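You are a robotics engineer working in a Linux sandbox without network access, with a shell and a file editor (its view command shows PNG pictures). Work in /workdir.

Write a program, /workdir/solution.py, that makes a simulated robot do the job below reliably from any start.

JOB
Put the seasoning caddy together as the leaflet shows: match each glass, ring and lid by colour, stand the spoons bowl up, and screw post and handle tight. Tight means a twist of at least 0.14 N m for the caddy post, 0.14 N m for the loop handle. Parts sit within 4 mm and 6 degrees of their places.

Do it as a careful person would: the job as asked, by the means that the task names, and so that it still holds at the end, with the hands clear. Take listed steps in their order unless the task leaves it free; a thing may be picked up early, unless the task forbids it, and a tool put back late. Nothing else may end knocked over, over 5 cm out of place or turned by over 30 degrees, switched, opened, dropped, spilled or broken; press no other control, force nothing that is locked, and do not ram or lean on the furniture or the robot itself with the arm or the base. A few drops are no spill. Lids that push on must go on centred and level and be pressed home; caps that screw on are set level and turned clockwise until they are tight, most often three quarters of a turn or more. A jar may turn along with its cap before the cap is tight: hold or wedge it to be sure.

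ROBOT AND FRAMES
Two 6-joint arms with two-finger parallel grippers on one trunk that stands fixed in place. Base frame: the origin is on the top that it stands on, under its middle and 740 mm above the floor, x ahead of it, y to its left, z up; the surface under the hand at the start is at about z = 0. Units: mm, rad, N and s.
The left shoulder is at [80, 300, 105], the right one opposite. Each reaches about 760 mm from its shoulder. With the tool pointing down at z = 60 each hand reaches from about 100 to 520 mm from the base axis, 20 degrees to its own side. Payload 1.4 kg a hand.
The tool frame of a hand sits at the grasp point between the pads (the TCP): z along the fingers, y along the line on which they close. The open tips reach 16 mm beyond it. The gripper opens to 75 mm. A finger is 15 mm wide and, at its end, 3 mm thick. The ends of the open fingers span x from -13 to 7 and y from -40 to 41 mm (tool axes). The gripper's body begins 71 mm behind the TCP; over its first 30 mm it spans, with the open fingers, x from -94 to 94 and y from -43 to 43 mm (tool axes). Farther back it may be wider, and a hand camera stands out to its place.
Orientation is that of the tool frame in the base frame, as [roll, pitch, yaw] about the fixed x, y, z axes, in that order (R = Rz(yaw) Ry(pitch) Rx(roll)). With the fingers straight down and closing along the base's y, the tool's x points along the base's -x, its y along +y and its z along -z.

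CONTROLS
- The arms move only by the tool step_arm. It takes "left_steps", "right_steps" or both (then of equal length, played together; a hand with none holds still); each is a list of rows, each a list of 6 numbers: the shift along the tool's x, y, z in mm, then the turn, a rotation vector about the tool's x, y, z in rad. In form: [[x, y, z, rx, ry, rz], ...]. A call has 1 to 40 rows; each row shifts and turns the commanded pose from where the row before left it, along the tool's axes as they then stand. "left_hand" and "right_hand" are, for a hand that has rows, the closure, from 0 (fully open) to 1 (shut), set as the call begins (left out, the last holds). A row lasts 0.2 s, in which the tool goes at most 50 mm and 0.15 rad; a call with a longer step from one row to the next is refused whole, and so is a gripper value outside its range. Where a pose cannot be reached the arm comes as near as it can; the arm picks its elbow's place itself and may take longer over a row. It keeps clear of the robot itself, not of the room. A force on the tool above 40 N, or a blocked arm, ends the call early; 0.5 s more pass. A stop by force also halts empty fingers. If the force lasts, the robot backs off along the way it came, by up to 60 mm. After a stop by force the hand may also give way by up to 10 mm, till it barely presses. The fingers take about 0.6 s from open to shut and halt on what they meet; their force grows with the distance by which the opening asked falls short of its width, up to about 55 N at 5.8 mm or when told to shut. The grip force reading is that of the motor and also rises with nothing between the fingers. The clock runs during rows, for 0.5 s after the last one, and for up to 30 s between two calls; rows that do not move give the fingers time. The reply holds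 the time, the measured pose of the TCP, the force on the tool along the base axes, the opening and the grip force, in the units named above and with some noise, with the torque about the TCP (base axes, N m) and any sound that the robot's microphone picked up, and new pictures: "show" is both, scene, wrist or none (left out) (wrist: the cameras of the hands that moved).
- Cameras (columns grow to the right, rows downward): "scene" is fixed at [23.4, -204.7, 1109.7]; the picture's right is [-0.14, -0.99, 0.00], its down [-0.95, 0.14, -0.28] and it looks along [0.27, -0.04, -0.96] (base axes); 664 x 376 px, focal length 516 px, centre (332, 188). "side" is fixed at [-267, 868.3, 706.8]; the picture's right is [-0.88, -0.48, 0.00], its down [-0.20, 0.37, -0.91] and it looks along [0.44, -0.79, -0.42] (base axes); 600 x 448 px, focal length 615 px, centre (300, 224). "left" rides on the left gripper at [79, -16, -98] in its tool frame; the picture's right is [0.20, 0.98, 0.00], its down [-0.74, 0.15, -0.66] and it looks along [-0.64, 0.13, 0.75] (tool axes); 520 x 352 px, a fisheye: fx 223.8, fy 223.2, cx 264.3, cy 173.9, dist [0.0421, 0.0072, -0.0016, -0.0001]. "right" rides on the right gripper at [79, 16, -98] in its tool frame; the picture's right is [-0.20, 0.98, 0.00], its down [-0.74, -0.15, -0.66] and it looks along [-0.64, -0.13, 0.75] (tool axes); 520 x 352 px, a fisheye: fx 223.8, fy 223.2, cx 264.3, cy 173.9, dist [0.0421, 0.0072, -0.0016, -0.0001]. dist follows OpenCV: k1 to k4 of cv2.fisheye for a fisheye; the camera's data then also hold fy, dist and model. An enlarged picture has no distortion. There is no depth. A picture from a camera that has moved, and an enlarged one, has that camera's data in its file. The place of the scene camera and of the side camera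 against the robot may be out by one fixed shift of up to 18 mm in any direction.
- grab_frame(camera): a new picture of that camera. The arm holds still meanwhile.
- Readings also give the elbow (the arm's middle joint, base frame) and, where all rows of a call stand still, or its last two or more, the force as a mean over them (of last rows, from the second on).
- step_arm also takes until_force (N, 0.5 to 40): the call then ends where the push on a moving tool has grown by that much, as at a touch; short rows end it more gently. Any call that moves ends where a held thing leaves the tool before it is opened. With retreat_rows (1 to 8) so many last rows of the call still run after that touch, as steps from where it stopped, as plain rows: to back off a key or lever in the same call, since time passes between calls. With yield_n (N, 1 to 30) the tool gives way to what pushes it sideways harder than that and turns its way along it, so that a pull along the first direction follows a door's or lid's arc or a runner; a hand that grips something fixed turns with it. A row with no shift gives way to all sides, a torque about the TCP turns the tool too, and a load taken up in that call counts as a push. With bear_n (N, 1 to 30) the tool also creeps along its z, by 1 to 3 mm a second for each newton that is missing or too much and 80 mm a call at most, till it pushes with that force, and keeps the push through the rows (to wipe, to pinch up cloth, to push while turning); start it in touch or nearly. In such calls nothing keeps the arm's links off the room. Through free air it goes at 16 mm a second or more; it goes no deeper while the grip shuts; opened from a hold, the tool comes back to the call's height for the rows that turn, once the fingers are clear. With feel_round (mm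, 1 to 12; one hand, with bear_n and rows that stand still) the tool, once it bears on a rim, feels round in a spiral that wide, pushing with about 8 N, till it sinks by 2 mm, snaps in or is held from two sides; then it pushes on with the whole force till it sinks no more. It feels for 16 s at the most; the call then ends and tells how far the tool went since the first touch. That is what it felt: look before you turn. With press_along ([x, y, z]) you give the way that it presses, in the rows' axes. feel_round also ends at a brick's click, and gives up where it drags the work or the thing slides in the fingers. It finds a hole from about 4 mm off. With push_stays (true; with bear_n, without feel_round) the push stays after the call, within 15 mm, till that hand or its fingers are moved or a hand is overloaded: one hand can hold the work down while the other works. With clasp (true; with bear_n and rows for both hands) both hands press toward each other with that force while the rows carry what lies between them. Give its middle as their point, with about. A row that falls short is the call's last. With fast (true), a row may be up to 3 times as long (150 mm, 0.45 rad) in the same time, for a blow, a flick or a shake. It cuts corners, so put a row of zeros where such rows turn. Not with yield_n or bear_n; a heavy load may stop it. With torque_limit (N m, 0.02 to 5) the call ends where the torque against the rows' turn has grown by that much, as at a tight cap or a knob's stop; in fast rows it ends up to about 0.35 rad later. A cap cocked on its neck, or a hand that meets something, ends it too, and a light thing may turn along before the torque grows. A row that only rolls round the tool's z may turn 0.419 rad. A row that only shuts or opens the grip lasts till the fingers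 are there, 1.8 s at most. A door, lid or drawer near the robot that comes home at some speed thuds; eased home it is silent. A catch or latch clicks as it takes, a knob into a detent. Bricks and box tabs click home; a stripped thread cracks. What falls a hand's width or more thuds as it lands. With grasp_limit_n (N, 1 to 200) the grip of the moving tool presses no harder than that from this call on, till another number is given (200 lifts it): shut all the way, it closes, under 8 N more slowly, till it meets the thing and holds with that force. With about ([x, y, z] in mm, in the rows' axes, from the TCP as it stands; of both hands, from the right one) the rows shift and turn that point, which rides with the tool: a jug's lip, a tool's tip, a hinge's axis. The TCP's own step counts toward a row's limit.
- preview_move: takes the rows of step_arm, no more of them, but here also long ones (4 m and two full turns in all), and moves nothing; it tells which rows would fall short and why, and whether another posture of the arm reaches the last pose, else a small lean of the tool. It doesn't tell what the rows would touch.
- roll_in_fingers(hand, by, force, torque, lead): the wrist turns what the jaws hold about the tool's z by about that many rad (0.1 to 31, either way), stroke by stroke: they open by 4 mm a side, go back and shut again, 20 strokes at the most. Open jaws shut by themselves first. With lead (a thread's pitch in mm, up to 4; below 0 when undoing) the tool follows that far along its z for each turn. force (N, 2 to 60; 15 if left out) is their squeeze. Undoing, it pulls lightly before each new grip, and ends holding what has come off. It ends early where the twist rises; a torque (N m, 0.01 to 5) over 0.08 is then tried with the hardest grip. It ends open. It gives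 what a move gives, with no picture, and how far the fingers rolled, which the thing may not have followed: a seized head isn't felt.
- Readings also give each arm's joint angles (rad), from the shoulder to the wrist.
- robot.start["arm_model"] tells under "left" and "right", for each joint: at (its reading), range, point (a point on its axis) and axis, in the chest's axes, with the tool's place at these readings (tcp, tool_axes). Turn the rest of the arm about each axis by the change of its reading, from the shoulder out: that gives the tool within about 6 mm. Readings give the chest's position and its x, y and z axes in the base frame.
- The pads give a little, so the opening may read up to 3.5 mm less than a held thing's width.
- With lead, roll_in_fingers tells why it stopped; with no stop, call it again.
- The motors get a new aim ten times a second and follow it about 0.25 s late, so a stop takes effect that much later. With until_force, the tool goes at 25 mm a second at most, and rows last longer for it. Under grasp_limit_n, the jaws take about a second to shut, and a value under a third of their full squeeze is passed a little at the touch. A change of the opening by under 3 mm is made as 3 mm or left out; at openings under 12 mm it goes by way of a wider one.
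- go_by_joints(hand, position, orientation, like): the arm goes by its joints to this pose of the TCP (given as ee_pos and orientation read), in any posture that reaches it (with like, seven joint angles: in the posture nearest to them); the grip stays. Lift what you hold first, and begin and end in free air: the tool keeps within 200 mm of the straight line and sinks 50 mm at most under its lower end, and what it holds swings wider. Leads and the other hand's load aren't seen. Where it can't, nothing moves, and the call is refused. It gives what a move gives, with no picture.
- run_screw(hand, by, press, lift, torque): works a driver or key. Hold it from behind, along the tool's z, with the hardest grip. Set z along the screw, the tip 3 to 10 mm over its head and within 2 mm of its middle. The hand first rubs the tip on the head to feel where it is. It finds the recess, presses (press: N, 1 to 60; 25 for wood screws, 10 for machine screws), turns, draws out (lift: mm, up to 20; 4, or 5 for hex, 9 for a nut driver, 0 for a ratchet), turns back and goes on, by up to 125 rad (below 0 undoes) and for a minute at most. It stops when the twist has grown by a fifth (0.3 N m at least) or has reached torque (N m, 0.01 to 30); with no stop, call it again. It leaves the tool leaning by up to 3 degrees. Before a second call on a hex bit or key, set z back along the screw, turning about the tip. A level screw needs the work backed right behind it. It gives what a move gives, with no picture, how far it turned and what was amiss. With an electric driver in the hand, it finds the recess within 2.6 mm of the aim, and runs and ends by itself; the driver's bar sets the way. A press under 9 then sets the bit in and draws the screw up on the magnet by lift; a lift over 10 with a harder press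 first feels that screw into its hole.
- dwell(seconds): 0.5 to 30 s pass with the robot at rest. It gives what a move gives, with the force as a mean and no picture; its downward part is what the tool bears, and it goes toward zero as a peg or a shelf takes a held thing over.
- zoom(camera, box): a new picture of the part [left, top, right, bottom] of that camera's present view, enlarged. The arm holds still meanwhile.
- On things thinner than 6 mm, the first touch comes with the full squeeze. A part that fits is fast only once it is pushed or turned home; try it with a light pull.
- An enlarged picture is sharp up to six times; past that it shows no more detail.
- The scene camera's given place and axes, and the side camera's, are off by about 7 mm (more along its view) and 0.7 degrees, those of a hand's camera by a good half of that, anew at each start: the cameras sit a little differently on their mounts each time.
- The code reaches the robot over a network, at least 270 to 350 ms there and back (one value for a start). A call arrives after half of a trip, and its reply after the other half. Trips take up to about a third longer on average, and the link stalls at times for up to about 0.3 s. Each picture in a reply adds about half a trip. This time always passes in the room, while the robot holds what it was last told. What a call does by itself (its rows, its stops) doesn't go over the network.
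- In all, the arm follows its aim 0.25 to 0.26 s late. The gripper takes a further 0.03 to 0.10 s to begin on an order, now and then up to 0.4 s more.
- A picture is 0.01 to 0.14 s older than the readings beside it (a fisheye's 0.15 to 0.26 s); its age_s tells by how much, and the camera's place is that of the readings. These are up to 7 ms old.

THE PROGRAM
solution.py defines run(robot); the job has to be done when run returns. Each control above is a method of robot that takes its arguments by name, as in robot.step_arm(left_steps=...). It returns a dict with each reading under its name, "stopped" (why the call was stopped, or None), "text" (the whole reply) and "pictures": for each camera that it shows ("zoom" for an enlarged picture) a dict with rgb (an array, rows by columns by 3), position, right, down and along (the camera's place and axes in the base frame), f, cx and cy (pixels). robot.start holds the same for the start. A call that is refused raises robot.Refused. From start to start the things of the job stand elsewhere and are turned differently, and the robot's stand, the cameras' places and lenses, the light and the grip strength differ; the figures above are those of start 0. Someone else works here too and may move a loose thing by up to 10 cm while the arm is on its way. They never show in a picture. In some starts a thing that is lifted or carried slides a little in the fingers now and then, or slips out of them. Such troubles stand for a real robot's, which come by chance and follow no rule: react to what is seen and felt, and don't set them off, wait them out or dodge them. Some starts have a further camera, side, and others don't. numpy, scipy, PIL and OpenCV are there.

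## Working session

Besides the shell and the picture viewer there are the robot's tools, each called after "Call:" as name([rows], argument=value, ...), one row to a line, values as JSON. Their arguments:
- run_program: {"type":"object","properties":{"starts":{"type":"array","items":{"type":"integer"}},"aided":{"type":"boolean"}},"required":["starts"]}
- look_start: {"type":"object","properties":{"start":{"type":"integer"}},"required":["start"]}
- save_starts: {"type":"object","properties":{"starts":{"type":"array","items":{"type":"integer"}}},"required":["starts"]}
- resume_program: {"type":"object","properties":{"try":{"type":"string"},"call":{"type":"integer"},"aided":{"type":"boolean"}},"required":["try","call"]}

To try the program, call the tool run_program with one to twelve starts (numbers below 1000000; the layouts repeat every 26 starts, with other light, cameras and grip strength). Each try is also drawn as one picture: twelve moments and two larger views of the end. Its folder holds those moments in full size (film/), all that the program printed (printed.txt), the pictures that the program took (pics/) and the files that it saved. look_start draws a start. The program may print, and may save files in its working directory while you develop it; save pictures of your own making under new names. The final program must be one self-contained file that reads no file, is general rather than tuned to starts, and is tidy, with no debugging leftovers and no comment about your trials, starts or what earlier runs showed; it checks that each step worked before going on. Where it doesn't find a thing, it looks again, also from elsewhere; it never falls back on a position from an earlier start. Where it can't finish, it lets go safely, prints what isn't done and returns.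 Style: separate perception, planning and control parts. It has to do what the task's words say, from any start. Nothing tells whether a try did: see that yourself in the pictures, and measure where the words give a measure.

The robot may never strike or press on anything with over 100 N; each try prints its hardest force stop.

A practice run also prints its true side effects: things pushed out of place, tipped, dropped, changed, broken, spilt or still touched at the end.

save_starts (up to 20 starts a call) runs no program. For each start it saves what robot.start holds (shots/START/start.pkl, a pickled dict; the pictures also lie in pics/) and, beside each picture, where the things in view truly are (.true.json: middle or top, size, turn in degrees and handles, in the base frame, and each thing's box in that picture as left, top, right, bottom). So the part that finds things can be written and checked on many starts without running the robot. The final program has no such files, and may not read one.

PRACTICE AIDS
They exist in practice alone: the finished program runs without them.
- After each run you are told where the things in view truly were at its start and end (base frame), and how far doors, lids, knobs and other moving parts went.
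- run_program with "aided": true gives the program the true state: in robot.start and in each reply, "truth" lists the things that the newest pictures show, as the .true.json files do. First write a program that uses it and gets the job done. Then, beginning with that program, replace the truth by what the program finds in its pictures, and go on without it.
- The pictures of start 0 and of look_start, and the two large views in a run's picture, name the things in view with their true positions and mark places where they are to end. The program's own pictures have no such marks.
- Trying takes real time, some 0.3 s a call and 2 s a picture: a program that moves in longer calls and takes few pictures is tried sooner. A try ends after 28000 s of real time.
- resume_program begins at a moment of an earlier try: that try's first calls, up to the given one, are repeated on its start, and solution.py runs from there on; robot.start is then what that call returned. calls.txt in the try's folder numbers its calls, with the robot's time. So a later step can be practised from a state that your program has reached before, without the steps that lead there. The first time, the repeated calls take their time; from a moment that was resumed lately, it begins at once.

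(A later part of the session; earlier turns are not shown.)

```bash
cd /workdir; cat src/40_world.py
```

```text
# ======================================================================================
# Perception: the joint estimate of things, arms and cameras
# ======================================================================================

def spread(across, up=None, slant=0.0, yaw=None):
    """Covariance of a pose from its scatter sideways, along z, in slant and about z."""
    up, yaw = across if up is None else up, slant if yaw is None else yaw
    return np.diag(np.square([across, across, up, slant, slant, yaw]) + 1e-10)


def resting(thing, pose, across, up, slant, yaw):
    """Covariance of a pose on the table from its scatter in the table's own directions."""
    carry = adjoint(inverse(pose) @ shift(*apply(pose, thing.shape.centre)[:2]))
    return carry @ spread(across, up, slant, yaw * bool(thing.yaw_range or is_lying(pose))) @ carry.T


def read_pose(reply, hand):
    pose = shift(*reply[f"{hand}_ee_pos"])
    pose[:3, :3] = Rotation.from_euler("xyz", reply[f"{hand}_orientation"]).as_matrix()
    return pose


def picture_pose(picture):
    pose = shift(*picture["position"])
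    axes = np.array([picture["right"], picture["down"], picture["along"]], float).T
    pose[:3, :3] = Rotation.from_matrix(axes).as_matrix()
    return pose


class Body:
    """Anything with an uncertain pose relative to a parent (None: the base frame)."""

    def __init__(self, name, shape=None, parent=None, local=np.eye(4)):
        self.name, self.shape, self.parent, self.local = name, shape, parent, local
        self.slot = None

    @property
    def pose(self):
        return self.local if self.parent is None else self.parent.pose @ self.local

    def sensitivity(self, size):
        """How the pose, in its own axes, depends on the errors of the whole estimate."""
        matrix = np.zeros((6, size))
        if self.parent is not None:
            matrix = adjoint(inverse(self.local)) @ self.parent.sensitivity(size)
        if self.slot is not None:
            matrix[:, self.slot] += np.eye(6)
        return matrix

    def correct(self, error):
        self.local = self.local @ twist(error)


class Tool:
    """A hand's true pose: its reading, corrected for joint offsets and for sag under weight."""

    OFFSET_SPREAD = np.array([1.5, 1.8, 2.0, 1.8, 1.5, 1.5]) * DEG
    SAG_SPREAD = np.array([0.01, 0.2, 0.35, 0.7, 0.6, 0.6]) * DEG

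    def __init__(self, hand, reading):
        self.kinematics, self.reading = KINEMATICS[hand], reading
        self.errors, self.payload, self.slot = np.zeros(12), 0.0, None
        self.joints_at_last_look = self.kinematics.joints(reading)

    def _deviation(self, joints):
        return self.errors[:6] + self.errors[6:] * self.kinematics.weight_torques(joints, self.payload)

    @property
    def pose(self):
        joints = self.kinematics.joints(self.reading)
        return self.kinematics.tool(joints + self._deviation(joints))

    def reading_for(self, pose):
        """What the arm reads when the tool truly is at this pose."""
        joints = self.kinematics.joints(pose)
        return self.kinematics.tool(joints - self._deviation(joints - self._deviation(joints)))

    def sensitivity(self, size):
        joints = self.kinematics.joints(self.reading)
        points, directions, tool = self.kinematics.axes(joints + self._deviation(joints))
        jacobian = np.c_[np.cross(directions, tool[:3, 3] - points) @ tool[:3, :3],
                         directions @ tool[:3, :3]].T
        matrix = np.zeros((6, size))
        matrix[:, self.slot] = np.c_[
            jacobian, jacobian * self.kinematics.weight_torques(joints, self.payload)]
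        return matrix

    def correct(self, error):
        self.errors = self.errors + error


class Estimate:
    """Extended Kalman filter over the errors of all tools, cameras and things."""

    def __init__(self):
        self.members, self.covariance = [], np.zeros((0, 0))

    def add(self, member, covariance):
        size = len(self.covariance)
        member.slot = slice(size, size + len(covariance))
        self.covariance = np.pad(self.covariance, (0, len(covariance)))
        self.covariance[member.slot, member.slot] = covariance
        self.members.append(member)
        return member

    def loosen(self, member, covariance):
        self.covariance[member.slot, member.slot] += covariance

    def put(self, body, parent, local, covariance):
        """Forgets what was known of a body's pose and starts anew."""
        body.parent, body.local = parent, local
        self.covariance[body.slot, :] = self.covariance[:, body.slot] = 0
        self.loosen(body, covariance)

    def hand_over(self, body, parent):
        """Lets a body ride on another parent from now on, where it is."""
        local, matrix = self.relative(body, parent)
        change = np.eye(len(self.covariance))
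        change[body.slot] = matrix
        self.covariance = change @ self.covariance @ change.T
        body.parent, body.local = parent, local

    def relative(self, body, other):
        """A body's pose in the axes of another, and how it depends on the errors."""
        size = len(self.covariance)
        if other is None:
            return body.pose, body.sensitivity(size)
        pose = inverse(other.pose) @ body.pose
        return pose, body.sensitivity(size) - adjoint(inverse(pose)) @ other.sensitivity(size)

    def expect(self, body, other):
        """A body's pose as a camera should see it, and its covariance, which allows for the
        flaws of the models."""
        pose, matrix = self.relative(body, other)
        sight, distance = np.r_[inverse(pose)[:3, 3], 0, 0, 0], norm(pose[:3, 3])
        flaws = 0.003**2 * np.outer(sight, sight) + spread(0.0007 * distance,
                                                           slant=0.001 * DEG * distance)
        return pose, matrix @ self.covariance @ matrix.T + flaws

    def _weigh(self, body, other, fit, covariance):
        """Best step from the expected pose, its covariance, and how likely the fit was."""
        offset = step_between(self.relative(body, other)[0], fit.pose)
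        pull = fit.pull + fit.information @ offset
        after = np.linalg.inv(np.linalg.inv(covariance) + fit.information)
        volume = np.linalg.slogdet(np.eye(6) + covariance @ fit.information)[1]
        return after @ pull, after, 0.5 * (pull @ after @ pull - volume)

    def likelihood(self, body, other, fit, extra):
        """Log-likelihood of a fit if the relative pose were less certain by extra."""
        return self._weigh(body, other, fit, self.expect(body, other)[1] + extra)[2]

    def take_in(self, body, other, fit):
        expected, covariance = self.expect(body, other)
        step, after, _ = self._weigh(body, other, fit, covariance)
        gain = self.covariance @ self.relative(body, other)[1].T @ np.linalg.inv(covariance)
        errors = gain @ step
        for member in self.members:
            member.correct(errors[member.slot])
        self.covariance = self.covariance - gain @ (covariance - after) @ gain.T
        self.covariance = (self.covariance + self.covariance.T) / 2


ON_TABLE = spread(1.0, 0.0, 0.0, 1.5 * DEG)
IN_HOLE = spread(0.3, 0.3, 0.6 * DEG, 2 * DEG)


class Thing(Body):
    """A thing of the job. yaw_range spans the turns about z in which it is sought (0: it is
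    round), quality is the least share of its edges that counts as seeing it, and lying is its
    slant when it has fallen over.

    found tells that it has a place, sure that nothing speaks against that place, and play how
    it can shift on its parent when it is disturbed."""

    def __init__(self, name, shape, yaw_range=0.0, mass=0.0, quality=0.45, lying=None):
        super().__init__(name, shape)
        self.yaw_range, self.mass, self.quality, self.lying = yaw_range, mass, quality, lying
        self.found, self.sure, self.play = False, False, ON_TABLE

    @property
    def held(self):
        return isinstance(self.parent, Tool)

    def chain(self):
        """This thing and all things that it rests on."""
        return [self] + (self.parent.chain() if isinstance(self.parent, Thing) else [])

    def lying_pose(self):
        """Its pose when it lies on the table, with its middle over the origin."""
        pose = turn("x", self.lying) @ shift(*-self.shape.centre)
        return shift(z=-apply(pose, self.shape.points)[:, 2].min()) @ pose

    def rest_poses(self):
        """The ways in which it may be found on the table."""
        yaws = np.arange(-self.yaw_range / 2, self.yaw_range / 2 + 1e-3, 10 * DEG)
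        poses = list(turn("z", yaw_of(self.pose) + yaws))
        if self.lying:
            poses += list(turn("z", np.arange(36) * 10 * DEG) @ self.lying_pose())
        return poses


class World:
    """Looks with the cameras and keeps the estimate of where everything is."""

    WORK_AREA, STRAY = (30, 640, -760, 580), 220
    DISTURBANCES = ((0.0, 0.0), (1.5, -4.0), (6.0, -8.0))

    def __init__(self, robot):
        self.robot, self.estimate = robot, Estimate()
        self.tools, self.cameras, self.mounts, self.lenses, self.tones = {}, {}, {}, {}, {}
        self.openings = {hand: robot.start[f"{hand}_opening"] for hand in HANDS}
        for name in (*HANDS, "scene"):
            picture = robot.start["pictures"][name]
            self.lenses[name], self.tones[name] = Lens.of(picture), table_tone(picture["rgb"])
            if name == "scene":
                camera = Body(name, None, None, picture_pose(picture))
                self.cameras[name] = self.estimate.add(camera, spread(14, 18, 0.7 * DEG))
                continue
            tool = self.tools[name] = self.estimate.add(
                Tool(name, read_pose(robot.start, name)),
                np.diag(np.r_[Tool.OFFSET_SPREAD, Tool.SAG_SPREAD]**2))
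            self.mounts[name] = inverse(tool.reading) @ picture_pose(picture)
            self.cameras[name] = self.estimate.add(Body(name, None, tool, self.mounts[name]),
                                                   spread(3.5, slant=0.35 * DEG))
        self.things, self.clutter = [], 0.0
        self.enlargement = int(np.clip(round(
            self.cameras["scene"].pose[2, 3] / self.lenses["scene"].focal[0] / 1.1), 2, 4))
        self.foot = self._new("foot", FOOT)
        self.frame = self._new("ring frame", FRAME, 2 * math.pi, 0.1)
        self.rack = self._new("spoon rack", RACK, math.pi)
        self.stand = self._new("stand", STAND, math.pi)
        self.leaflet = self._new("leaflet", LEAFLET, 120 * DEG, quality=0.3)
        self.lids = {name: self._new(f"{name} lid", lid_shape(colour), 0, 0.02, 0.5)
                     for name, colour in COLOURS.items()}
        self.glasses = {name: self._new(f"{name} glass", glass_shape(colour), 0, 0.2, 0.35)
                        for name, colour in COLOURS.items()}
        self.post = self._new("post", POST, 0, 0.1, 0.4, 90 * DEG)
        self.handle = self._new("loop handle", HANDLE, math.pi, 0.06, 0.4, 97 * DEG)
        self.spoons = [self._new(f"spoon {k + 1}", SPOON, math.pi, 0.01, 0.35, 90 * DEG)
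                       for k in range(4)]

    def _new(self, *details, **more):
        self.things.append(self.estimate.add(Thing(*details, **more), spread(0)))
        return self.things[-1]

    def put(self, thing, parent, local, covariance, play):
        self.estimate.put(thing, parent, local, covariance)
        thing.play, thing.found, thing.sure = play, True, True

    # ---- pictures ---------------------------------------------------------------------

    def _view(self, name, picture):
        if name in HANDS:
            tool = self.tools[name]
            tool.reading = picture_pose(picture) @ inverse(self.mounts[name])
            joints = tool.kinematics.joints(tool.reading)
            travel = np.minimum(np.abs(joints - tool.joints_at_last_look), 1.0)
            tool.joints_at_last_look = joints
            drift = (0.025 * DEG)**2 + (0.15 * DEG)**2 * travel
            self.estimate.loosen(tool, np.diag(np.r_[drift, np.zeros(6)]))
        return View(picture["rgb"], Lens.of(picture), table_tone(picture["rgb"], self.tones[name]))

    def wide_view(self, hand):
        return self._view(hand, self.robot.grab_frame(camera=hand)["pictures"][hand])

    def close_view(self, hand, bodies):
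        """An enlarged picture that takes in the bodies wherever they may well be."""
        lens, pixels = self.lenses[hand], []
        for body in bodies:
            pose, covariance = self.estimate.expect(body, self.cameras[hand])
            slack = 10 + 2.5 * math.sqrt(np.trace(covariance[:3, :3]))
            points = apply(pose, body.shape.points)
            pixels += [lens.project(points + slack * np.array(way)) for way in
                       ((1, 0, 0), (-1, 0, 0), (0, 1, 0), (0, -1, 0))]
        pixels = np.clip(np.vstack(pixels), 0, lens.size)
        middle = (pixels.min(axis=0) + pixels.max(axis=0)) / 2
        half = np.clip(np.ptp(pixels, axis=0).max() / 2, 85, 150)
        middle = np.clip(middle, half, lens.size - half)
        area = [int(value) for value in (*(middle - half), *(middle + half))]
        return self._view(hand, self.robot.zoom(camera=hand, box=area)["pictures"]["zoom"])

    def scene_view(self):
        """The scene camera's picture, made sharper over the work area by enlarged tiles."""
        area = self.WORK_AREA
        picture = self.robot.grab_frame(camera="scene")["pictures"]["scene"]
        lens, camera, factor = Lens.of(picture), self.cameras["scene"].pose, self.enlargement
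        mosaic = cv2.resize(picture["rgb"], None, fx=factor, fy=factor, interpolation=cv2.INTER_CUBIC)
        sharp = Lens(lens.focal * factor, lens.centre * factor, lens.size * factor)
        places = np.mgrid[area[0]:area[1]:30, area[2]:area[3]:30, 0:1].reshape(3, -1).T
        pixels = lens.project(apply(inverse(camera), places))
        pixels, tile = pixels[lens.shows(pixels)], lens.size // factor
        origin = pixels.min(axis=0).astype(int) if len(pixels) else 0
        for cell in np.unique((pixels - origin) // tile, axis=0):
            corner = np.minimum(origin + cell * tile, lens.size - tile)
            zoom = self.robot.zoom(camera="scene", box=[int(v) for v in (*corner, *(corner + tile))])
            paste_tile(mosaic, sharp, zoom["pictures"]["zoom"])
        return View(mosaic, sharp, table_tone(picture["rgb"]))

    def _scene(self, name, things):
        """The things and the camera's own hand, as (shape, pose in camera axes) pairs."""
        to_camera = inverse(self.cameras[name].pose)
        others = [(thing.shape, to_camera @ thing.pose) for thing in things if thing.found]
        if name in HANDS:
            tool = inverse(self.cameras[name].local)
            others += [(fingers_shape(self.openings[name]), tool), (PALM, tool)]
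        return others

    # ---- measuring --------------------------------------------------------------------

    def calibrate_camera(self, hand):
        """Finds how the hand's camera sits on its mount from the outline of the fingers."""
        camera = self.cameras[hand]
        fingers = Body("fingers", fingers_shape(self.openings[hand]), self.tools[hand])
        view = self.close_view(hand, [fingers])
        pose, covariance = self.estimate.expect(fingers, camera)
        fit = fit_shape(view, fingers.shape, pose, covariance, [(PALM, pose)])
        if fit.quality > 0.3:
            self.estimate.take_in(fingers, camera, fit)
        return fit.quality > 0.3

    def _disturbance(self, name, thing):
        """Covariance that a unit disturbance of the arm and the things adds to a view."""
        matrix = self.estimate.relative(thing, self.cameras[name])[1]
        loose = [(member, member.play) for member in thing.chain()]
        if name in HANDS and thing.chain()[-1].parent is not self.tools[name]:
            loose.append((self.tools[name], np.diag([(0.06 * DEG)**2] * 6 + [0] * 6)))
        return loose, sum(matrix[:, m.slot] @ play @ matrix[:, m.slot].T for m, play in loose)

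    def measure(self, name, view, thing):
        """Fits a thing near where it is expected; tells whether it is there."""
        camera = self.cameras[name]
        others = self._scene(name, [other for other in self.things if other is not thing])
        pose, covariance = self.estimate.expect(thing, camera)
        loose, extra = self._disturbance(name, thing)
        fit = fit_shape(view, thing.shape, pose, covariance + 0.8**2 * extra, others)
        if fit.quality < thing.quality + 0.25:
            wider = fit_shape(view, thing.shape, pose, covariance + 5**2 * extra, others)
            fit = wider if wider.quality > fit.quality + 0.05 else fit
        if fit.quality < thing.quality:
            return False
        size = max(self.DISTURBANCES, key=lambda case: case[1] + self.estimate.likelihood(
            thing, camera, fit, case[0]**2 * extra))[0]
        for member, play in loose:
            self.estimate.loosen(member, size**2 * play)
        self.estimate.take_in(thing, camera, fit)
        thing.sure = True
        return True

    def look(self, hand, *things):
        """Takes one picture and tells for each thing whether it is where it was expected."""
        view = self.close_view(hand, things)
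        return [self.measure(hand, view, thing) for thing in things]

    def search(self, name, view, thing):
        """Seeks a thing on the table: round its last place or, if it has none, anywhere."""
        camera, area = self.cameras[name], self.WORK_AREA
        if thing.found:
            x, y = thing.pose[:2, 3]
            area = (x - self.STRAY, x + self.STRAY, y - self.STRAY, y + self.STRAY)
        known = [other for other in self.things if other.sure and thing not in other.chain()]
        others = self._scene(name, known)
        fresh = view.without(others[:len(known)], self.clutter if name == "scene" and thing.found else 0.0)
        best, best_score, place = None, thing.quality + 0.3, None
        for candidate in colour_candidates(fresh, camera.pose, thing.shape, thing.rest_poses(), area, 4):
            pose = inverse(camera.pose) @ candidate
            sight = np.r_[inverse(pose)[:3, 3] * 0.008, 0, 0, 0]
            covariance = np.outer(sight, sight) + resting(
                thing, candidate, max(5, thing.shape.radius / 10), 1, 0.5 * DEG, 7 * DEG)
            fit = fit_shape(view, thing.shape, pose, covariance, others)
            score = fit.quality + min(colour_agreement(fresh, thing.shape, fit.pose, others), 0.5)
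            overlap = min((shape.distance(apply(inverse(other) @ fit.pose, thing.shape.points)).min()
                           for shape, other in others), default=0.0)
            if fit.quality > thing.quality and score > best_score and overlap > -6:
                best, best_score, place = fit, score, candidate
            if best_score > 1.2:
                break
        if best is not None:
            uneven = 1.0 * (thing.lying is not None)
            self.put(thing, None, place, resting(thing, place, 60, 0.15 + uneven, (0.1 + uneven) * DEG, 0.5),
                     ON_TABLE + resting(thing, place, uneven, uneven, uneven * DEG, 0))
            self.estimate.take_in(thing, camera, best)
            if thing is self.frame.parent:
                self.estimate.loosen(self.frame, spread(0, yaw=12 * DEG))
        return best is not None

    def missing(self):
        return [thing for thing in self.things if not thing.sure and not thing.held]

    def seek(self, name, view):
        """Searches a picture for all that is missing. The small parts come on their holders."""
        for thing in self.missing():
            if thing.found or not thing.lying:
                self.search(name, view, thing)
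        if self.stand.found and not self.post.found:
            far = math.copysign(STAND_PLACE, self.stand.pose[0, 0])
            for thing, place in ((self.post, -far), (self.handle, far)):
                self.put(thing, self.stand, shift(place, 0, STAND_TOP) @ turn("z", math.pi / 2),
                         spread(2.5, 0.4, 0.3 * DEG, 3 * DEG if thing.yaw_range else 0), ON_TABLE)
        if self.rack.found and not self.spoons[0].found:
            for spoon, place in zip(self.spoons, RACK_HOLES):
                self.put(spoon, self.rack, shift(place, 0, RACK_FLOOR) @ turn("z", math.pi / 2),
                         spread(1.5, 0.4, 3 * DEG, 6 * DEG), IN_HOLE)

    def survey(self):
        """Checks all that stands on the table with the scene camera, and seeks what is missing."""
        view, first = self.scene_view(), not any(thing.found for thing in self.things)
        for thing in self.things:
            if thing.sure and thing.parent is None:
                thing.sure = self.measure("scene", view, thing)
        self.seek("scene", view)
        if first:
            rest = view.without(self._scene("scene", self.things)).maps[MIRROR]
            self.clutter = cv2.dilate(cv2.erode(rest, np.ones((9, 9))), np.ones((19, 19)))

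    # ---- gripping and letting go ------------------------------------------------------

    def gripped(self, hand, thing, aligns):
        """The fingers have shut on a thing: it is now midway between them and along their pads.
        With aligns, they have also turned it square to themselves."""
        tool = self.tools[hand]
        local = inverse(tool.pose) @ thing.pose
        axis = unit(local[:3, 2] * [1, 0, 1])
        pinch = apply(local, [0, 0, (GRIP_POINT - local[:3, 3]) @ local[:3, 2]]) * [1, 0, 1]
        origin = pinch - axis * ((GRIP_POINT - local[:3, 3]) @ local[:3, 2])
        axes = np.c_[np.cross([0, 1, 0], axis), [0, 1, 0], axis]
        yaw = yaw_of(axes.T @ local[:3, :3])
        local[:3, :3], local[:3, 3] = axes, origin
        local = local @ turn("z", round(yaw / (math.pi / 2)) * math.pi / 2 if aligns else yaw)
        carry = adjoint(inverse(local) @ shift(*pinch))
        known, play = (carry @ np.diag(np.square(scatter)) @ carry.T + spread(0, yaw=yaw_scatter)
                       for scatter, yaw_scatter in (
                           ([0.8, 0.3, 0.8, 0.5 * DEG, 1.5 * DEG, 0], 1.5 * DEG * bool(thing.yaw_range)),
                           ([0.8, 0.1, 1.2, 0.3 * DEG, 1.5 * DEG, 0], 0.5 * DEG * bool(thing.yaw_range))))
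        self.put(thing, tool, local, known, play)
        tool.payload = thing.mass

    def let_go(self, hand, thing, seat):
        """The fingers have opened: the thing now rests on a seat, into which it may have dropped."""
        self.estimate.hand_over(thing, seat.base)
        if seat.drop:
            thing.local = shift(*seat.place) @ turn("z", yaw_of(thing.local))
        self.estimate.loosen(thing, spread(0.7, 1.0, 1.5 * DEG, 3 * DEG * bool(thing.yaw_range)))
        self.tools[hand].payload, thing.play = 0.0, IN_HOLE if seat.base else spread(1.0, slant=1.5 * DEG)

    def lose(self, hand, thing, seat):
        """A thing has slipped out of the fingers: into its seat, if it was over it, or onto the table."""
        x, y = thing.pose[:2, 3]
        over_seat = norm(seat.position[:2] - [x, y]) < 10
        local = (shift(*seat.place) @ turn("z", yaw_of(thing.pose) - yaw_of(seat.base.pose)) if over_seat
                 else shift(x, y) @ turn("z", yaw_of(thing.pose)))
        self.put(thing, seat.base if over_seat else None, local,
                 spread(2.0, 3.0, 3 * DEG, 10 * DEG * bool(thing.yaw_range)), IN_HOLE)
        self.tools[hand].payload, thing.sure = 0.0, False

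    def screwed(self, thing, angle):
        """A thing on a thread has been turned clockwise by this angle."""
        thing.local = thing.local @ shift(z=-THREAD_PITCH * angle / (2 * math.pi)) @ turn("z", -angle)
        self.estimate.loosen(thing, spread(0.1, 0.3, 0.1 * DEG, 4 * DEG * bool(thing.yaw_range)))
        self.estimate.loosen(thing.chain()[-1], spread(0.5, 0, 0, 0.5 * DEG * bool(thing.chain()[-1].yaw_range)))
```

```bash
cd /workdir; cat src/50_plan.py
```

```text
# ======================================================================================
# Planning: clearance, grasps and routes
# ======================================================================================

JOINT_MARGIN, LOWEST_GRIP = 2.5 * DEG, 9.0


def column(*steps):
    """A stack of cylinders, each given by its radius and the height of its top."""
    bottoms = [0] + [top for _, top in steps]
    corners = [corner for (radius, top), bottom in zip(steps, bottoms)
               for corner in ((radius, bottom), (radius, top))]
    return Lathe([(*corner, HAND) for corner in [(0, 0), *corners, (0, bottoms[-1])]])


# The room that the robot keeps free round its trunk and round the base of each arm.
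ROBOT_PARTS = [(Shape(column((58, 60), (35, 600))), np.eye(4))] + [
    (Shape(column((66, 106), (45, 220)), box(70, 194, 57, HAND)), shift(5) @ shift(*arm.base[:2]))
    for arm in KINEMATICS.values()]


def hand_spheres(opening):
    """Centres (tool axes) and radii of spheres that fill the fingers, palm, wrist and camera."""
    spheres, table = [], np.array(FINGER[::-1], float)
    for z in (14.5, 10, 5, -1, -8, -16, -25, -34, -43, -52):
        near, far, thick, thin = (np.interp(z, table[:, 0], values) for values in table.T[1:])
        for share in np.linspace(0, 1, 2 + int((near - far) / 11)):
            radius = (thick + share * (thin - thick)) / 2
            x = near - radius + share * (far - near + 2 * radius)
            spheres += [(x, side * (opening / 2 + radius), z, radius) for side in (-1, 1)]
    spheres += [(x, y, -71, 12) for x in np.linspace(-84, -2, 6) for y in np.linspace(-33, 33, 5)]
    spheres += [(x, side * (opening / 2 + 16), -60, 9) for x in np.linspace(-84, 0, 6)
                for side in (-1, 1)]
    spheres += [(-44, 0, z, 36) for z in (-105, -135, -165)] + [(-82, 0, -98, 20)]
    spheres += [(x, 0, -112, 14) for x in (5, 25, 45, 62)] + [(85, y, -105, 21) for y in (-16, 16)]
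    spheres = np.array(spheres, float)
    return spheres[:, :3], spheres[:, 3]


def gaps(centres, radii, obstacles, enough=40.0):
    """For each row of spheres, the least gap to the obstacles, up to enough."""
    gap = np.full(centres.shape[:-1], enough)
    radii = np.broadcast_to(radii, gap.shape)
    for shape, pose in obstacles:
        near = norm(centres - apply(pose, shape.centre)) < shape.radius + radii + enough
        if near.any():
            distance = shape.distance(apply(inverse(pose), centres[near])) - radii[near]
            gap[near] = np.minimum(gap[near], distance)
    return gap.min(axis=-1)


def heading_of(tool):
    return np.arctan2(-tool[..., 0, 1], tool[..., 1, 1])


def tilt_of(tool):
    return np.arctan2(-tool[..., 2, 0], -tool[..., 2, 2])


def grip_pose(place, heading, tilt):
    """Tool pose that has the finger ends at a place."""
    return shift(*place) @ attitude(heading, tilt) @ shift(*-GRIP_POINT)


@dataclass
class Grip:
    """A way to take a part: at which height on its axis, how wide it is there, and, unless
    it is round, along which direction of its own the hand heads."""
    height: float
    width: float
    direction: float = None
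    penalty: float = 0.0

    @property
    def pick_opening(self):
        return min(75.0, self.width + 22)

    @property
    def release_opening(self):
        return min(75.0, self.width + 9)

    def place(self, pose):
        """Where the finger ends go for a part at this pose."""
        return np.maximum(apply(pose, [0, 0, self.height]), [-np.inf, -np.inf, LOWEST_GRIP])

    def headings(self, pose):
        """The two headings that suit a part at this pose, or None if all do."""
        if is_lying(pose):
            return math.atan2(pose[1, 2], pose[0, 2]) + np.array([0, math.pi])
        return None if self.direction is None else yaw_of(pose) + self.direction + np.array([0, math.pi])


@dataclass
class Seat:
    """Where a part belongs: its place on a base (None: the table), how deep it goes in, what
    to look at to find the place, and how closely the part has to be lined up with it."""
    base: Thing
    place: tuple
    depth: float
    landmarks: tuple
    tolerance: float = 0.9
    push: float = 5.0
    drop: float = 0.0
    threaded: bool = False
    attitude: np.ndarray = None

    @property
    def position(self):
        return np.array(self.place, float) if self.base is None else apply(self.base.pose, self.place)

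    def pose(self, spin=0.0, height=0.0):
        """The part's pose on the seat, turned and raised; without an attitude it is upright."""
        rest = np.eye(4) if self.attitude is None else self.attitude
        return shift(*self.position + [0, 0, height]) @ turn("z", spin) @ rest

    def holds(self, part):
        """Whether the part has been seen to sit here; on a thread it may yet stand proud."""
        offset = part.pose[:3, 3] - self.position
        return (part.sure and part.parent is self.base and norm(offset[:2]) < 3.5
                and -3.5 < offset[2] < 2.5 + 5 * self.threaded and slant_of(part.pose) < 5.5 * DEG)

    def spin_cost(self, spin):
        return 8 * wrap(spin)**2 * (self.attitude is not None)

    def lifts(self):
        """Heights over the seat through which the hand has to bring the part straight down."""
        return np.linspace(self.drop, max(self.depth + 10, self.drop + 30), 4)


@dataclass
class Pick:
    """How one hand is to take a part."""
    hand: str
    grip: Grip
    heading: float
    tilt: float
    cost: float = 0.0


@dataclass
class Swing:
    """The range of headings through which a hand can turn a part, clockwise from first to last,
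    and how it can come down on the part and rise from it."""
    tilt: float
    first: float
    last: float
    entry: Pick


class Planner:
    """Judges tool poses by reach and clearance in the world as it is estimated."""

    TILT_STEP = 5 * DEG
    TILTS = np.arange(-11, 19) * TILT_STEP
    SPINS = np.arange(-18, 18) * 10 * DEG

    def __init__(self, world):
        self.world = world

    def obstacles(self, *without):
        """All that stands about, apart from things in a hand."""
        return [(thing.shape, thing.pose) for thing in self.world.things
                if thing.found and thing not in without and thing.chain()[-1].parent is None]

    def joints(self, hand, poses):
        """Joint angles as the arm would read them."""
        return KINEMATICS[hand].joints(poses) - self.world.tools[hand].errors[:6]

    def reach(self, hand, poses):
        return KINEMATICS[hand].margin(self.joints(hand, poses))

    def within_limits(self, hand, poses):
        """The poses, with the wrist swung out as far as its limits demand."""
        kinematics, offsets = KINEMATICS[hand], self.world.tools[hand].errors[:6]
        joints = np.clip(self.joints(hand, poses), kinematics.LOW + 0.8 * JOINT_MARGIN,
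                         kinematics.HIGH - 0.8 * JOINT_MARGIN)
        return kinematics.tool(joints + offsets)

    def clearance(self, hand, poses, opening, obstacles, load=None):
        """Least gap of hand, forearm and load (a thing in the hand) at each of the tool poses.
        The robot keeps clear of itself by its readings, so that gap is reckoned from these."""
        kinematics = KINEMATICS[hand]
        centres, radii = hand_spheres(opening)
        may_touch_table = 10.0 * (centres[:, 2] > 0)
        if load is not None:
            centres = np.vstack([centres, apply(load.local, load.shape.points[::2])])
        radii = np.r_[radii, np.full(len(centres) - len(radii), 2.0), [42] * 5]

        def spheres(joints):
            links = kinematics.links(joints)
            elbow, wrist, knuckle = (links[k][..., :3, 3] for k in (2, 3, 4))
            arm = [wrist + share * (elbow - wrist) for share in (0, 0.2, 0.4)]
            arm += [(knuckle + wrist) / 2, knuckle + 45 * links[3][..., :3, 0]]
            return np.concatenate([apply(links[-1], centres), np.stack(arm, axis=-2)], axis=-2)

        true, read = spheres(kinematics.joints(poses)), spheres(self.joints(hand, poses))
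        table = true[..., 2] - radii + np.pad(may_touch_table, (0, len(radii) - len(may_touch_table)))
        return np.min([table.min(axis=-1), gaps(true, radii, obstacles),
                       2 * gaps(read, radii, ROBOT_PARTS, 22.0) - 4], axis=0)

    def costs(self, hand, poses, opening, lifts, obstacles, own=(), margin=JOINT_MARGIN):
        """Cost of each tool pose, from which the hand also rises by the lifts. own are the
        obstacles that the open fingers may pass closely."""
        raised = shift(z=np.reshape(lifts, (-1,) + (1,) * (poses.ndim - 2))) @ poses
        reach = self.reach(hand, raised).min(axis=0)
        usable, gap = reach > margin, np.zeros(reach.shape)
        for level in raised:
            if usable.any():
                here = self.clearance(hand, level[usable], opening, obstacles)
                gap[usable] = np.minimum(here, np.where(gap[usable] > 0, gap[usable], np.inf))
                usable &= gap > 1.0
        if own and usable.any():
            gap[usable] = np.minimum(gap[usable], self.clearance(hand, poses[usable], opening + 30, own) + 4)
        roll = self.joints(hand, poses)[..., 5]
        cost = (30 / np.maximum(gap, 0.1) + 8 * DEG / np.maximum(reach, 1e-3) + 0.5 * roll**2
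                + 4 * (tilt_of(poses) - 15 * DEG)**2)
        return np.where(usable & (gap > 1.0), cost, np.inf)

    def headings(self, hand, place):
        return KINEMATICS[hand].bearing(place) + np.arange(-11, 12) * 10 * DEG

    def stances(self, hand, place, headings, *details):
        """Cost of each tilt (rows) and heading (columns) for having the finger ends at a place."""
        return self.costs(hand, grip_pose(place, headings[None], self.TILTS[:, None]), *details)

    # ---- picking and placing ----------------------------------------------------------

    def pick(self, part, pose, grips, seat, tried=()):
        """The best way to take a part at this pose so that the same hand can bring it to a seat,
        or None. Ways that were tried before are shunned."""
        obstacles, best = self.obstacles(part), None
        righting = slant_of(pose) - slant_of(seat.pose())
        for hand, grip in itertools.product(HANDS, grips):
            source, target = grip.place(pose), grip.place(seat.pose())
            headings, ends = grip.headings(pose), self.headings(hand, target)
            headings = self.headings(hand, source) if headings is None else headings
            taking = self.stances(hand, source, headings, grip.pick_opening, (0, 20, 45, 65),
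                                  obstacles, [(part.shape, pose)])
            if not np.isfinite(taking).any():
                continue
            placing = self.stances(hand, target, ends, grip.release_opening, seat.lifts(), obstacles)
            for row, index in np.argwhere(np.isfinite(taking)):
                heading, tilt = headings[index], self.TILTS[row]
                leaning = math.cos(heading - math.atan2(pose[1, 2], pose[0, 2]))
                later = row + round(leaning * righting / self.TILT_STEP)
                if not 0 <= later < len(self.TILTS):
                    continue
                spins = ends - heading - yaw_of(seat.pose() @ inverse(pose))
                cost = taking[row, index] + (placing[later] + seat.spin_cost(spins)).min() + grip.penalty
                cost += sum(5 * math.exp(-(wrap(heading - old.heading)**2 + (tilt - old.tilt)**2) / 0.2)
                            for old in tried if old.hand == hand)
                if cost < (np.inf if best is None else best.cost):
                    best = Pick(hand, grip, heading, tilt, cost)
        return best

    def spin(self, hand, load, grip, seat):
        """The best turn about the vertical at which to seat the load, or None."""
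        costs = self.costs(hand, seat.pose(self.SPINS) @ inverse(load.local), grip.release_opening,
                           seat.lifts(), self.obstacles(), margin=0.3 * JOINT_MARGIN)
        costs = costs + seat.spin_cost(self.SPINS)
        return self.SPINS[costs.argmin()] if np.isfinite(costs.min()) else None

    def table_seats(self, part):
        """Free spots on the table where a part can rest as it does now, the handiest first."""
        spots = np.mgrid[190:390:40, -360:361:40, 20:21].reshape(3, -1).T.astype(float)
        room = gaps(spots[:, None], part.shape.radius, self.obstacles(part) + ROBOT_PARTS, 70.0)
        out = np.min([norm(spots[:, :2] - arm.base[:2]) for arm in KINEMATICS.values()], axis=0)
        worth = room - 0.2 * np.abs(out - 270) - 0.05 * norm(spots - part.pose[:3, 3])
        worth[room < 20] = -np.inf
        lying = part.lying and (part.shape is SPOON or slant_of(part.pose) > 45 * DEG)
        while np.isfinite(worth.max()):
            spot = spots[worth.argmax()] * [1, 1, 0]
            worth[norm(spots[:, :2] - spot[:2]) < 110] = -np.inf
            for spin in np.arange(4) * math.pi / 2 if lying else (None,):
                yield Seat(None, tuple(spot), 0.0, (), tolerance=5.0,
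                           attitude=None if spin is None else turn("z", spin) @ part.lying_pose())

    def detour(self, part, grips, seat, tried):
        """A way to take a part to a spot on the table from which it can go on to its seat."""
        for spot in itertools.islice(self.table_seats(part), 12):
            if self.pick(part, spot.pose(), grips, seat) is not None:
                first = self.pick(part, part.pose, grips, spot, tried)
                if first is not None:
                    return first, spot
        raise Trouble(f"no hand can bring the {part.name} to its place")

    def swing(self, part, grips, nearby):
        """The best way to turn a seated part; a hand that is nearby is preferred."""
        obstacles, best, best_worth = self.obstacles(part), None, -np.inf
        loose = Grip(grips[0].height, max(grip.width for grip in grips))
        place, is_round = loose.place(part.pose), grips[0].direction is None
        for hand in HANDS:
            headings = self.headings(hand, place)
            entries = self.stances(hand, place, headings, loose.pick_opening, (0, 20, 45, 65), obstacles)
            row, index = np.unravel_index(entries.argmin(), entries.shape)
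            entry = Pick(hand, loose, headings[index], self.TILTS[row], entries.min())
            turning = self.stances(hand, place, headings, loose.pick_opening, (-6, 6), obstacles)
            for tilt, usable in zip(self.TILTS, np.isfinite(turning + entry.cost)):
                run = np.flatnonzero(usable)
                for run in np.split(run, np.flatnonzero(np.diff(run) > 1) + 1) if usable[index] else ():
                    sweep = headings[run[-1]] - headings[run[0]]
                    used = min(sweep if is_round else (sweep + 1e-6) // (math.pi / 2) * math.pi / 2, math.pi)
                    worth = used + 0.3 * (sweep - used) - 1.5 * (abs(tilt) + tilt**2) + 0.25 * (hand in nearby)
                    if index in run and used > 40 * DEG and worth > best_worth:
                        middle = (headings[run[-1]] + headings[run[0]]) / 2
                        best, best_worth = Swing(tilt, middle + used / 2, middle - used / 2, entry), worth
        if best is None:
            raise Trouble(f"no hand can turn the {part.name}")
        return best

    # ---- routes -----------------------------------------------------------------------

    @staticmethod
    def _sweep(hand, start, end, height, radius):
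        """Poses that rise from start, swing round the arm's base at a height, keeping within a
        range of radii, and come down to end; and how far along the way each of them is."""
        kinematics, corners = KINEMATICS[hand], []
        for pose in (start, end):
            bearing = kinematics.bearing(pose[:3, 3])
            corners.append([bearing, norm(pose[:2, 3] - kinematics.base[:2]), pose[2, 3],
                            bearing + wrap(heading_of(pose) - bearing)])
        (bearing_a, out_a, z_a, heading_a), (bearing_b, out_b, z_b, heading_b) = corners
        high_a, high_b = max(z_a, height), max(z_b, height)
        stops = np.array([(0, out_a, z_a), (0, out_a, min(high_a, z_a + 30)),
                          (0, np.clip(out_a, *radius), high_a), (1, np.clip(out_b, *radius), high_b),
                          (1, out_b, min(high_b, z_b + 30)), (1, out_b, z_b)])
        swing = abs(bearing_b - bearing_a) * max(out_a, out_b) + 200 * abs(heading_b - heading_a)
        tilting = step_between(start, turn("z", heading_a - heading_b) @ end) * [0, 0, 0, 1, 1, 1]
        length = np.r_[0, np.cumsum(norm(np.diff(stops, axis=0) * [swing + 200 * norm(tilting), 1, 1]))]
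        along = np.unique(np.r_[np.linspace(0, length[-1], 2 + int(length[-1] / 15)), length])
        share, out, z = (np.interp(along, length, values) for values in stops.T)
        bearing = bearing_a + share * (bearing_b - bearing_a)
        poses = turn("z", share * (heading_b - heading_a)) @ start @ twist(np.outer(share, tilting))
        poses[:, :3, 3] = np.c_[kinematics.base[0] + out * np.cos(bearing),
                                kinematics.base[1] + out * np.sin(bearing), z]
        return poses, along

    def route(self, hand, start, end, load=None, wanted=25.0):
        """The lowest path that keeps well clear and does not tip a filled load."""
        obstacles, opening = self.obstacles(), self.world.openings[hand]
        at_start, at_end = self.clearance(hand, np.array([start, end]), opening, obstacles, load)
        least_reach = min(1 * DEG, self.reach(hand, np.array([start, end])).min() - 0.1 * DEG)
        best, best_lack, lowest = None, 0.7 * wanted, min(start[2, 3], end[2, 3])
        for height in np.arange(lowest, max(340, lowest + 1), 20):
            effort = 0.02 * (height - lowest)
            for radius in ((0, 800), (0, 420), (0, 330), (230, 800), (0, 240)):
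                if best_lack <= effort:
                    break
                poses, along = self._sweep(hand, start, end, height, radius)
                poses[1:-1] = self.within_limits(hand, poses[1:-1])
                tipped = load in self.world.glasses.values() and (
                    (poses[1:] @ load.local)[:, 2, 2].min() < math.cos(12 * DEG))
                if tipped or self.reach(hand, poses).min() < least_reach:
                    continue
                allowed = np.minimum(at_start + 0.3 * along, at_end + 0.3 * (along[-1] - along)) - 1
                gap = self.clearance(hand, poses, opening, obstacles, load)
                lack = max(0.0, (np.minimum(allowed, wanted) - gap).max()) + effort
                if lack < best_lack and gap.min() > min(at_start, at_end, 8) - 3:
                    best, best_lack = poses, lack
        if best is None:
            raise Trouble(f"no clear way for the {hand} arm")
        return best

    def clearest(self, hand, poses, opening, load=None):
        """The first of these poses that leaves ample room, or else the roomiest."""
        poses = self.within_limits(hand, poses)
        gap = self.clearance(hand, poses, opening, self.obstacles(), load)
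        gap[self.reach(hand, poses) < 1 * DEG] = -np.inf
        return poses[(np.minimum(gap, 22) - 0.3 * np.arange(len(gap))).argmax()]

    def lookout(self, hand, pose, opening, distance):
        """A clear pose drawn back from this one, from which the camera sees the same place."""
        shares = np.array([0.7, 0.5, 0.3, 0.0, 0.0])
        lifts = distance * np.array([0.5, 0.65, 0.8, 1.0, 0.4])
        return self.clearest(hand, shift(z=lifts) @ pose @ shift(z=-distance * shares), opening)

    def hover(self, hand, load, seat, spin):
        """A clear pose for the load a little over its seat, out from the middle of the caddy."""
        outward = (seat.position - self.world.foot.pose[:3, 3]) * [1, 1, 0]
        outward = outward / max(norm(outward), 40.0)
        offsets = [out * outward + [0, 0, seat.depth + up] for up in (24, 40, 60) for out in (0, 9, 18)]
        poses = shift(*np.transpose(offsets)) @ seat.pose(spin) @ inverse(load.local)
        return self.clearest(hand, poses, self.world.openings[hand], load)

    def rise(self, hand, pose, load):
        """A path straight up until hand and load are in the clear."""
        poses = self.within_limits(hand, shift(z=np.arange(10, 111, 10)) @ pose)
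        gap = self.clearance(hand, poses, self.world.openings[hand], self.obstacles(), load)
        return poses[:3 + np.minimum(gap[2:], 20).argmax()]

    def aside(self, hand, pose, load):
        """A pose at this height, as far round from the caddy as the table goes."""
        base = KINEMATICS[hand].base
        swing = wrap(KINEMATICS[hand].sign * -40 * DEG - KINEMATICS[hand].bearing(pose[:3, 3]))
        pose = shift(*base) @ turn("z", swing) @ shift(*-base) @ pose
        return self.clearest(hand, shift(z=np.arange(0, 100, 20)) @ pose, self.world.openings[hand], load)

    @staticmethod
    def parking(hand):
        side = -KINEMATICS[hand].sign
        return shift(60, 600 * side, 230) @ attitude(side * math.pi / 2, 25 * DEG)

    @staticmethod
    def viewpoints(hand):
        """Tool poses from which the hand's camera overlooks its part of the table."""
        base, side = KINEMATICS[hand].base, -KINEMATICS[hand].sign
        bearings = side * np.array([45, 0, -45]) * DEG
        return shift(base[0] + 260 * np.cos(bearings), base[1] + 260 * np.sin(bearings), 220) @ attitude(
            bearings, 15 * DEG)
```

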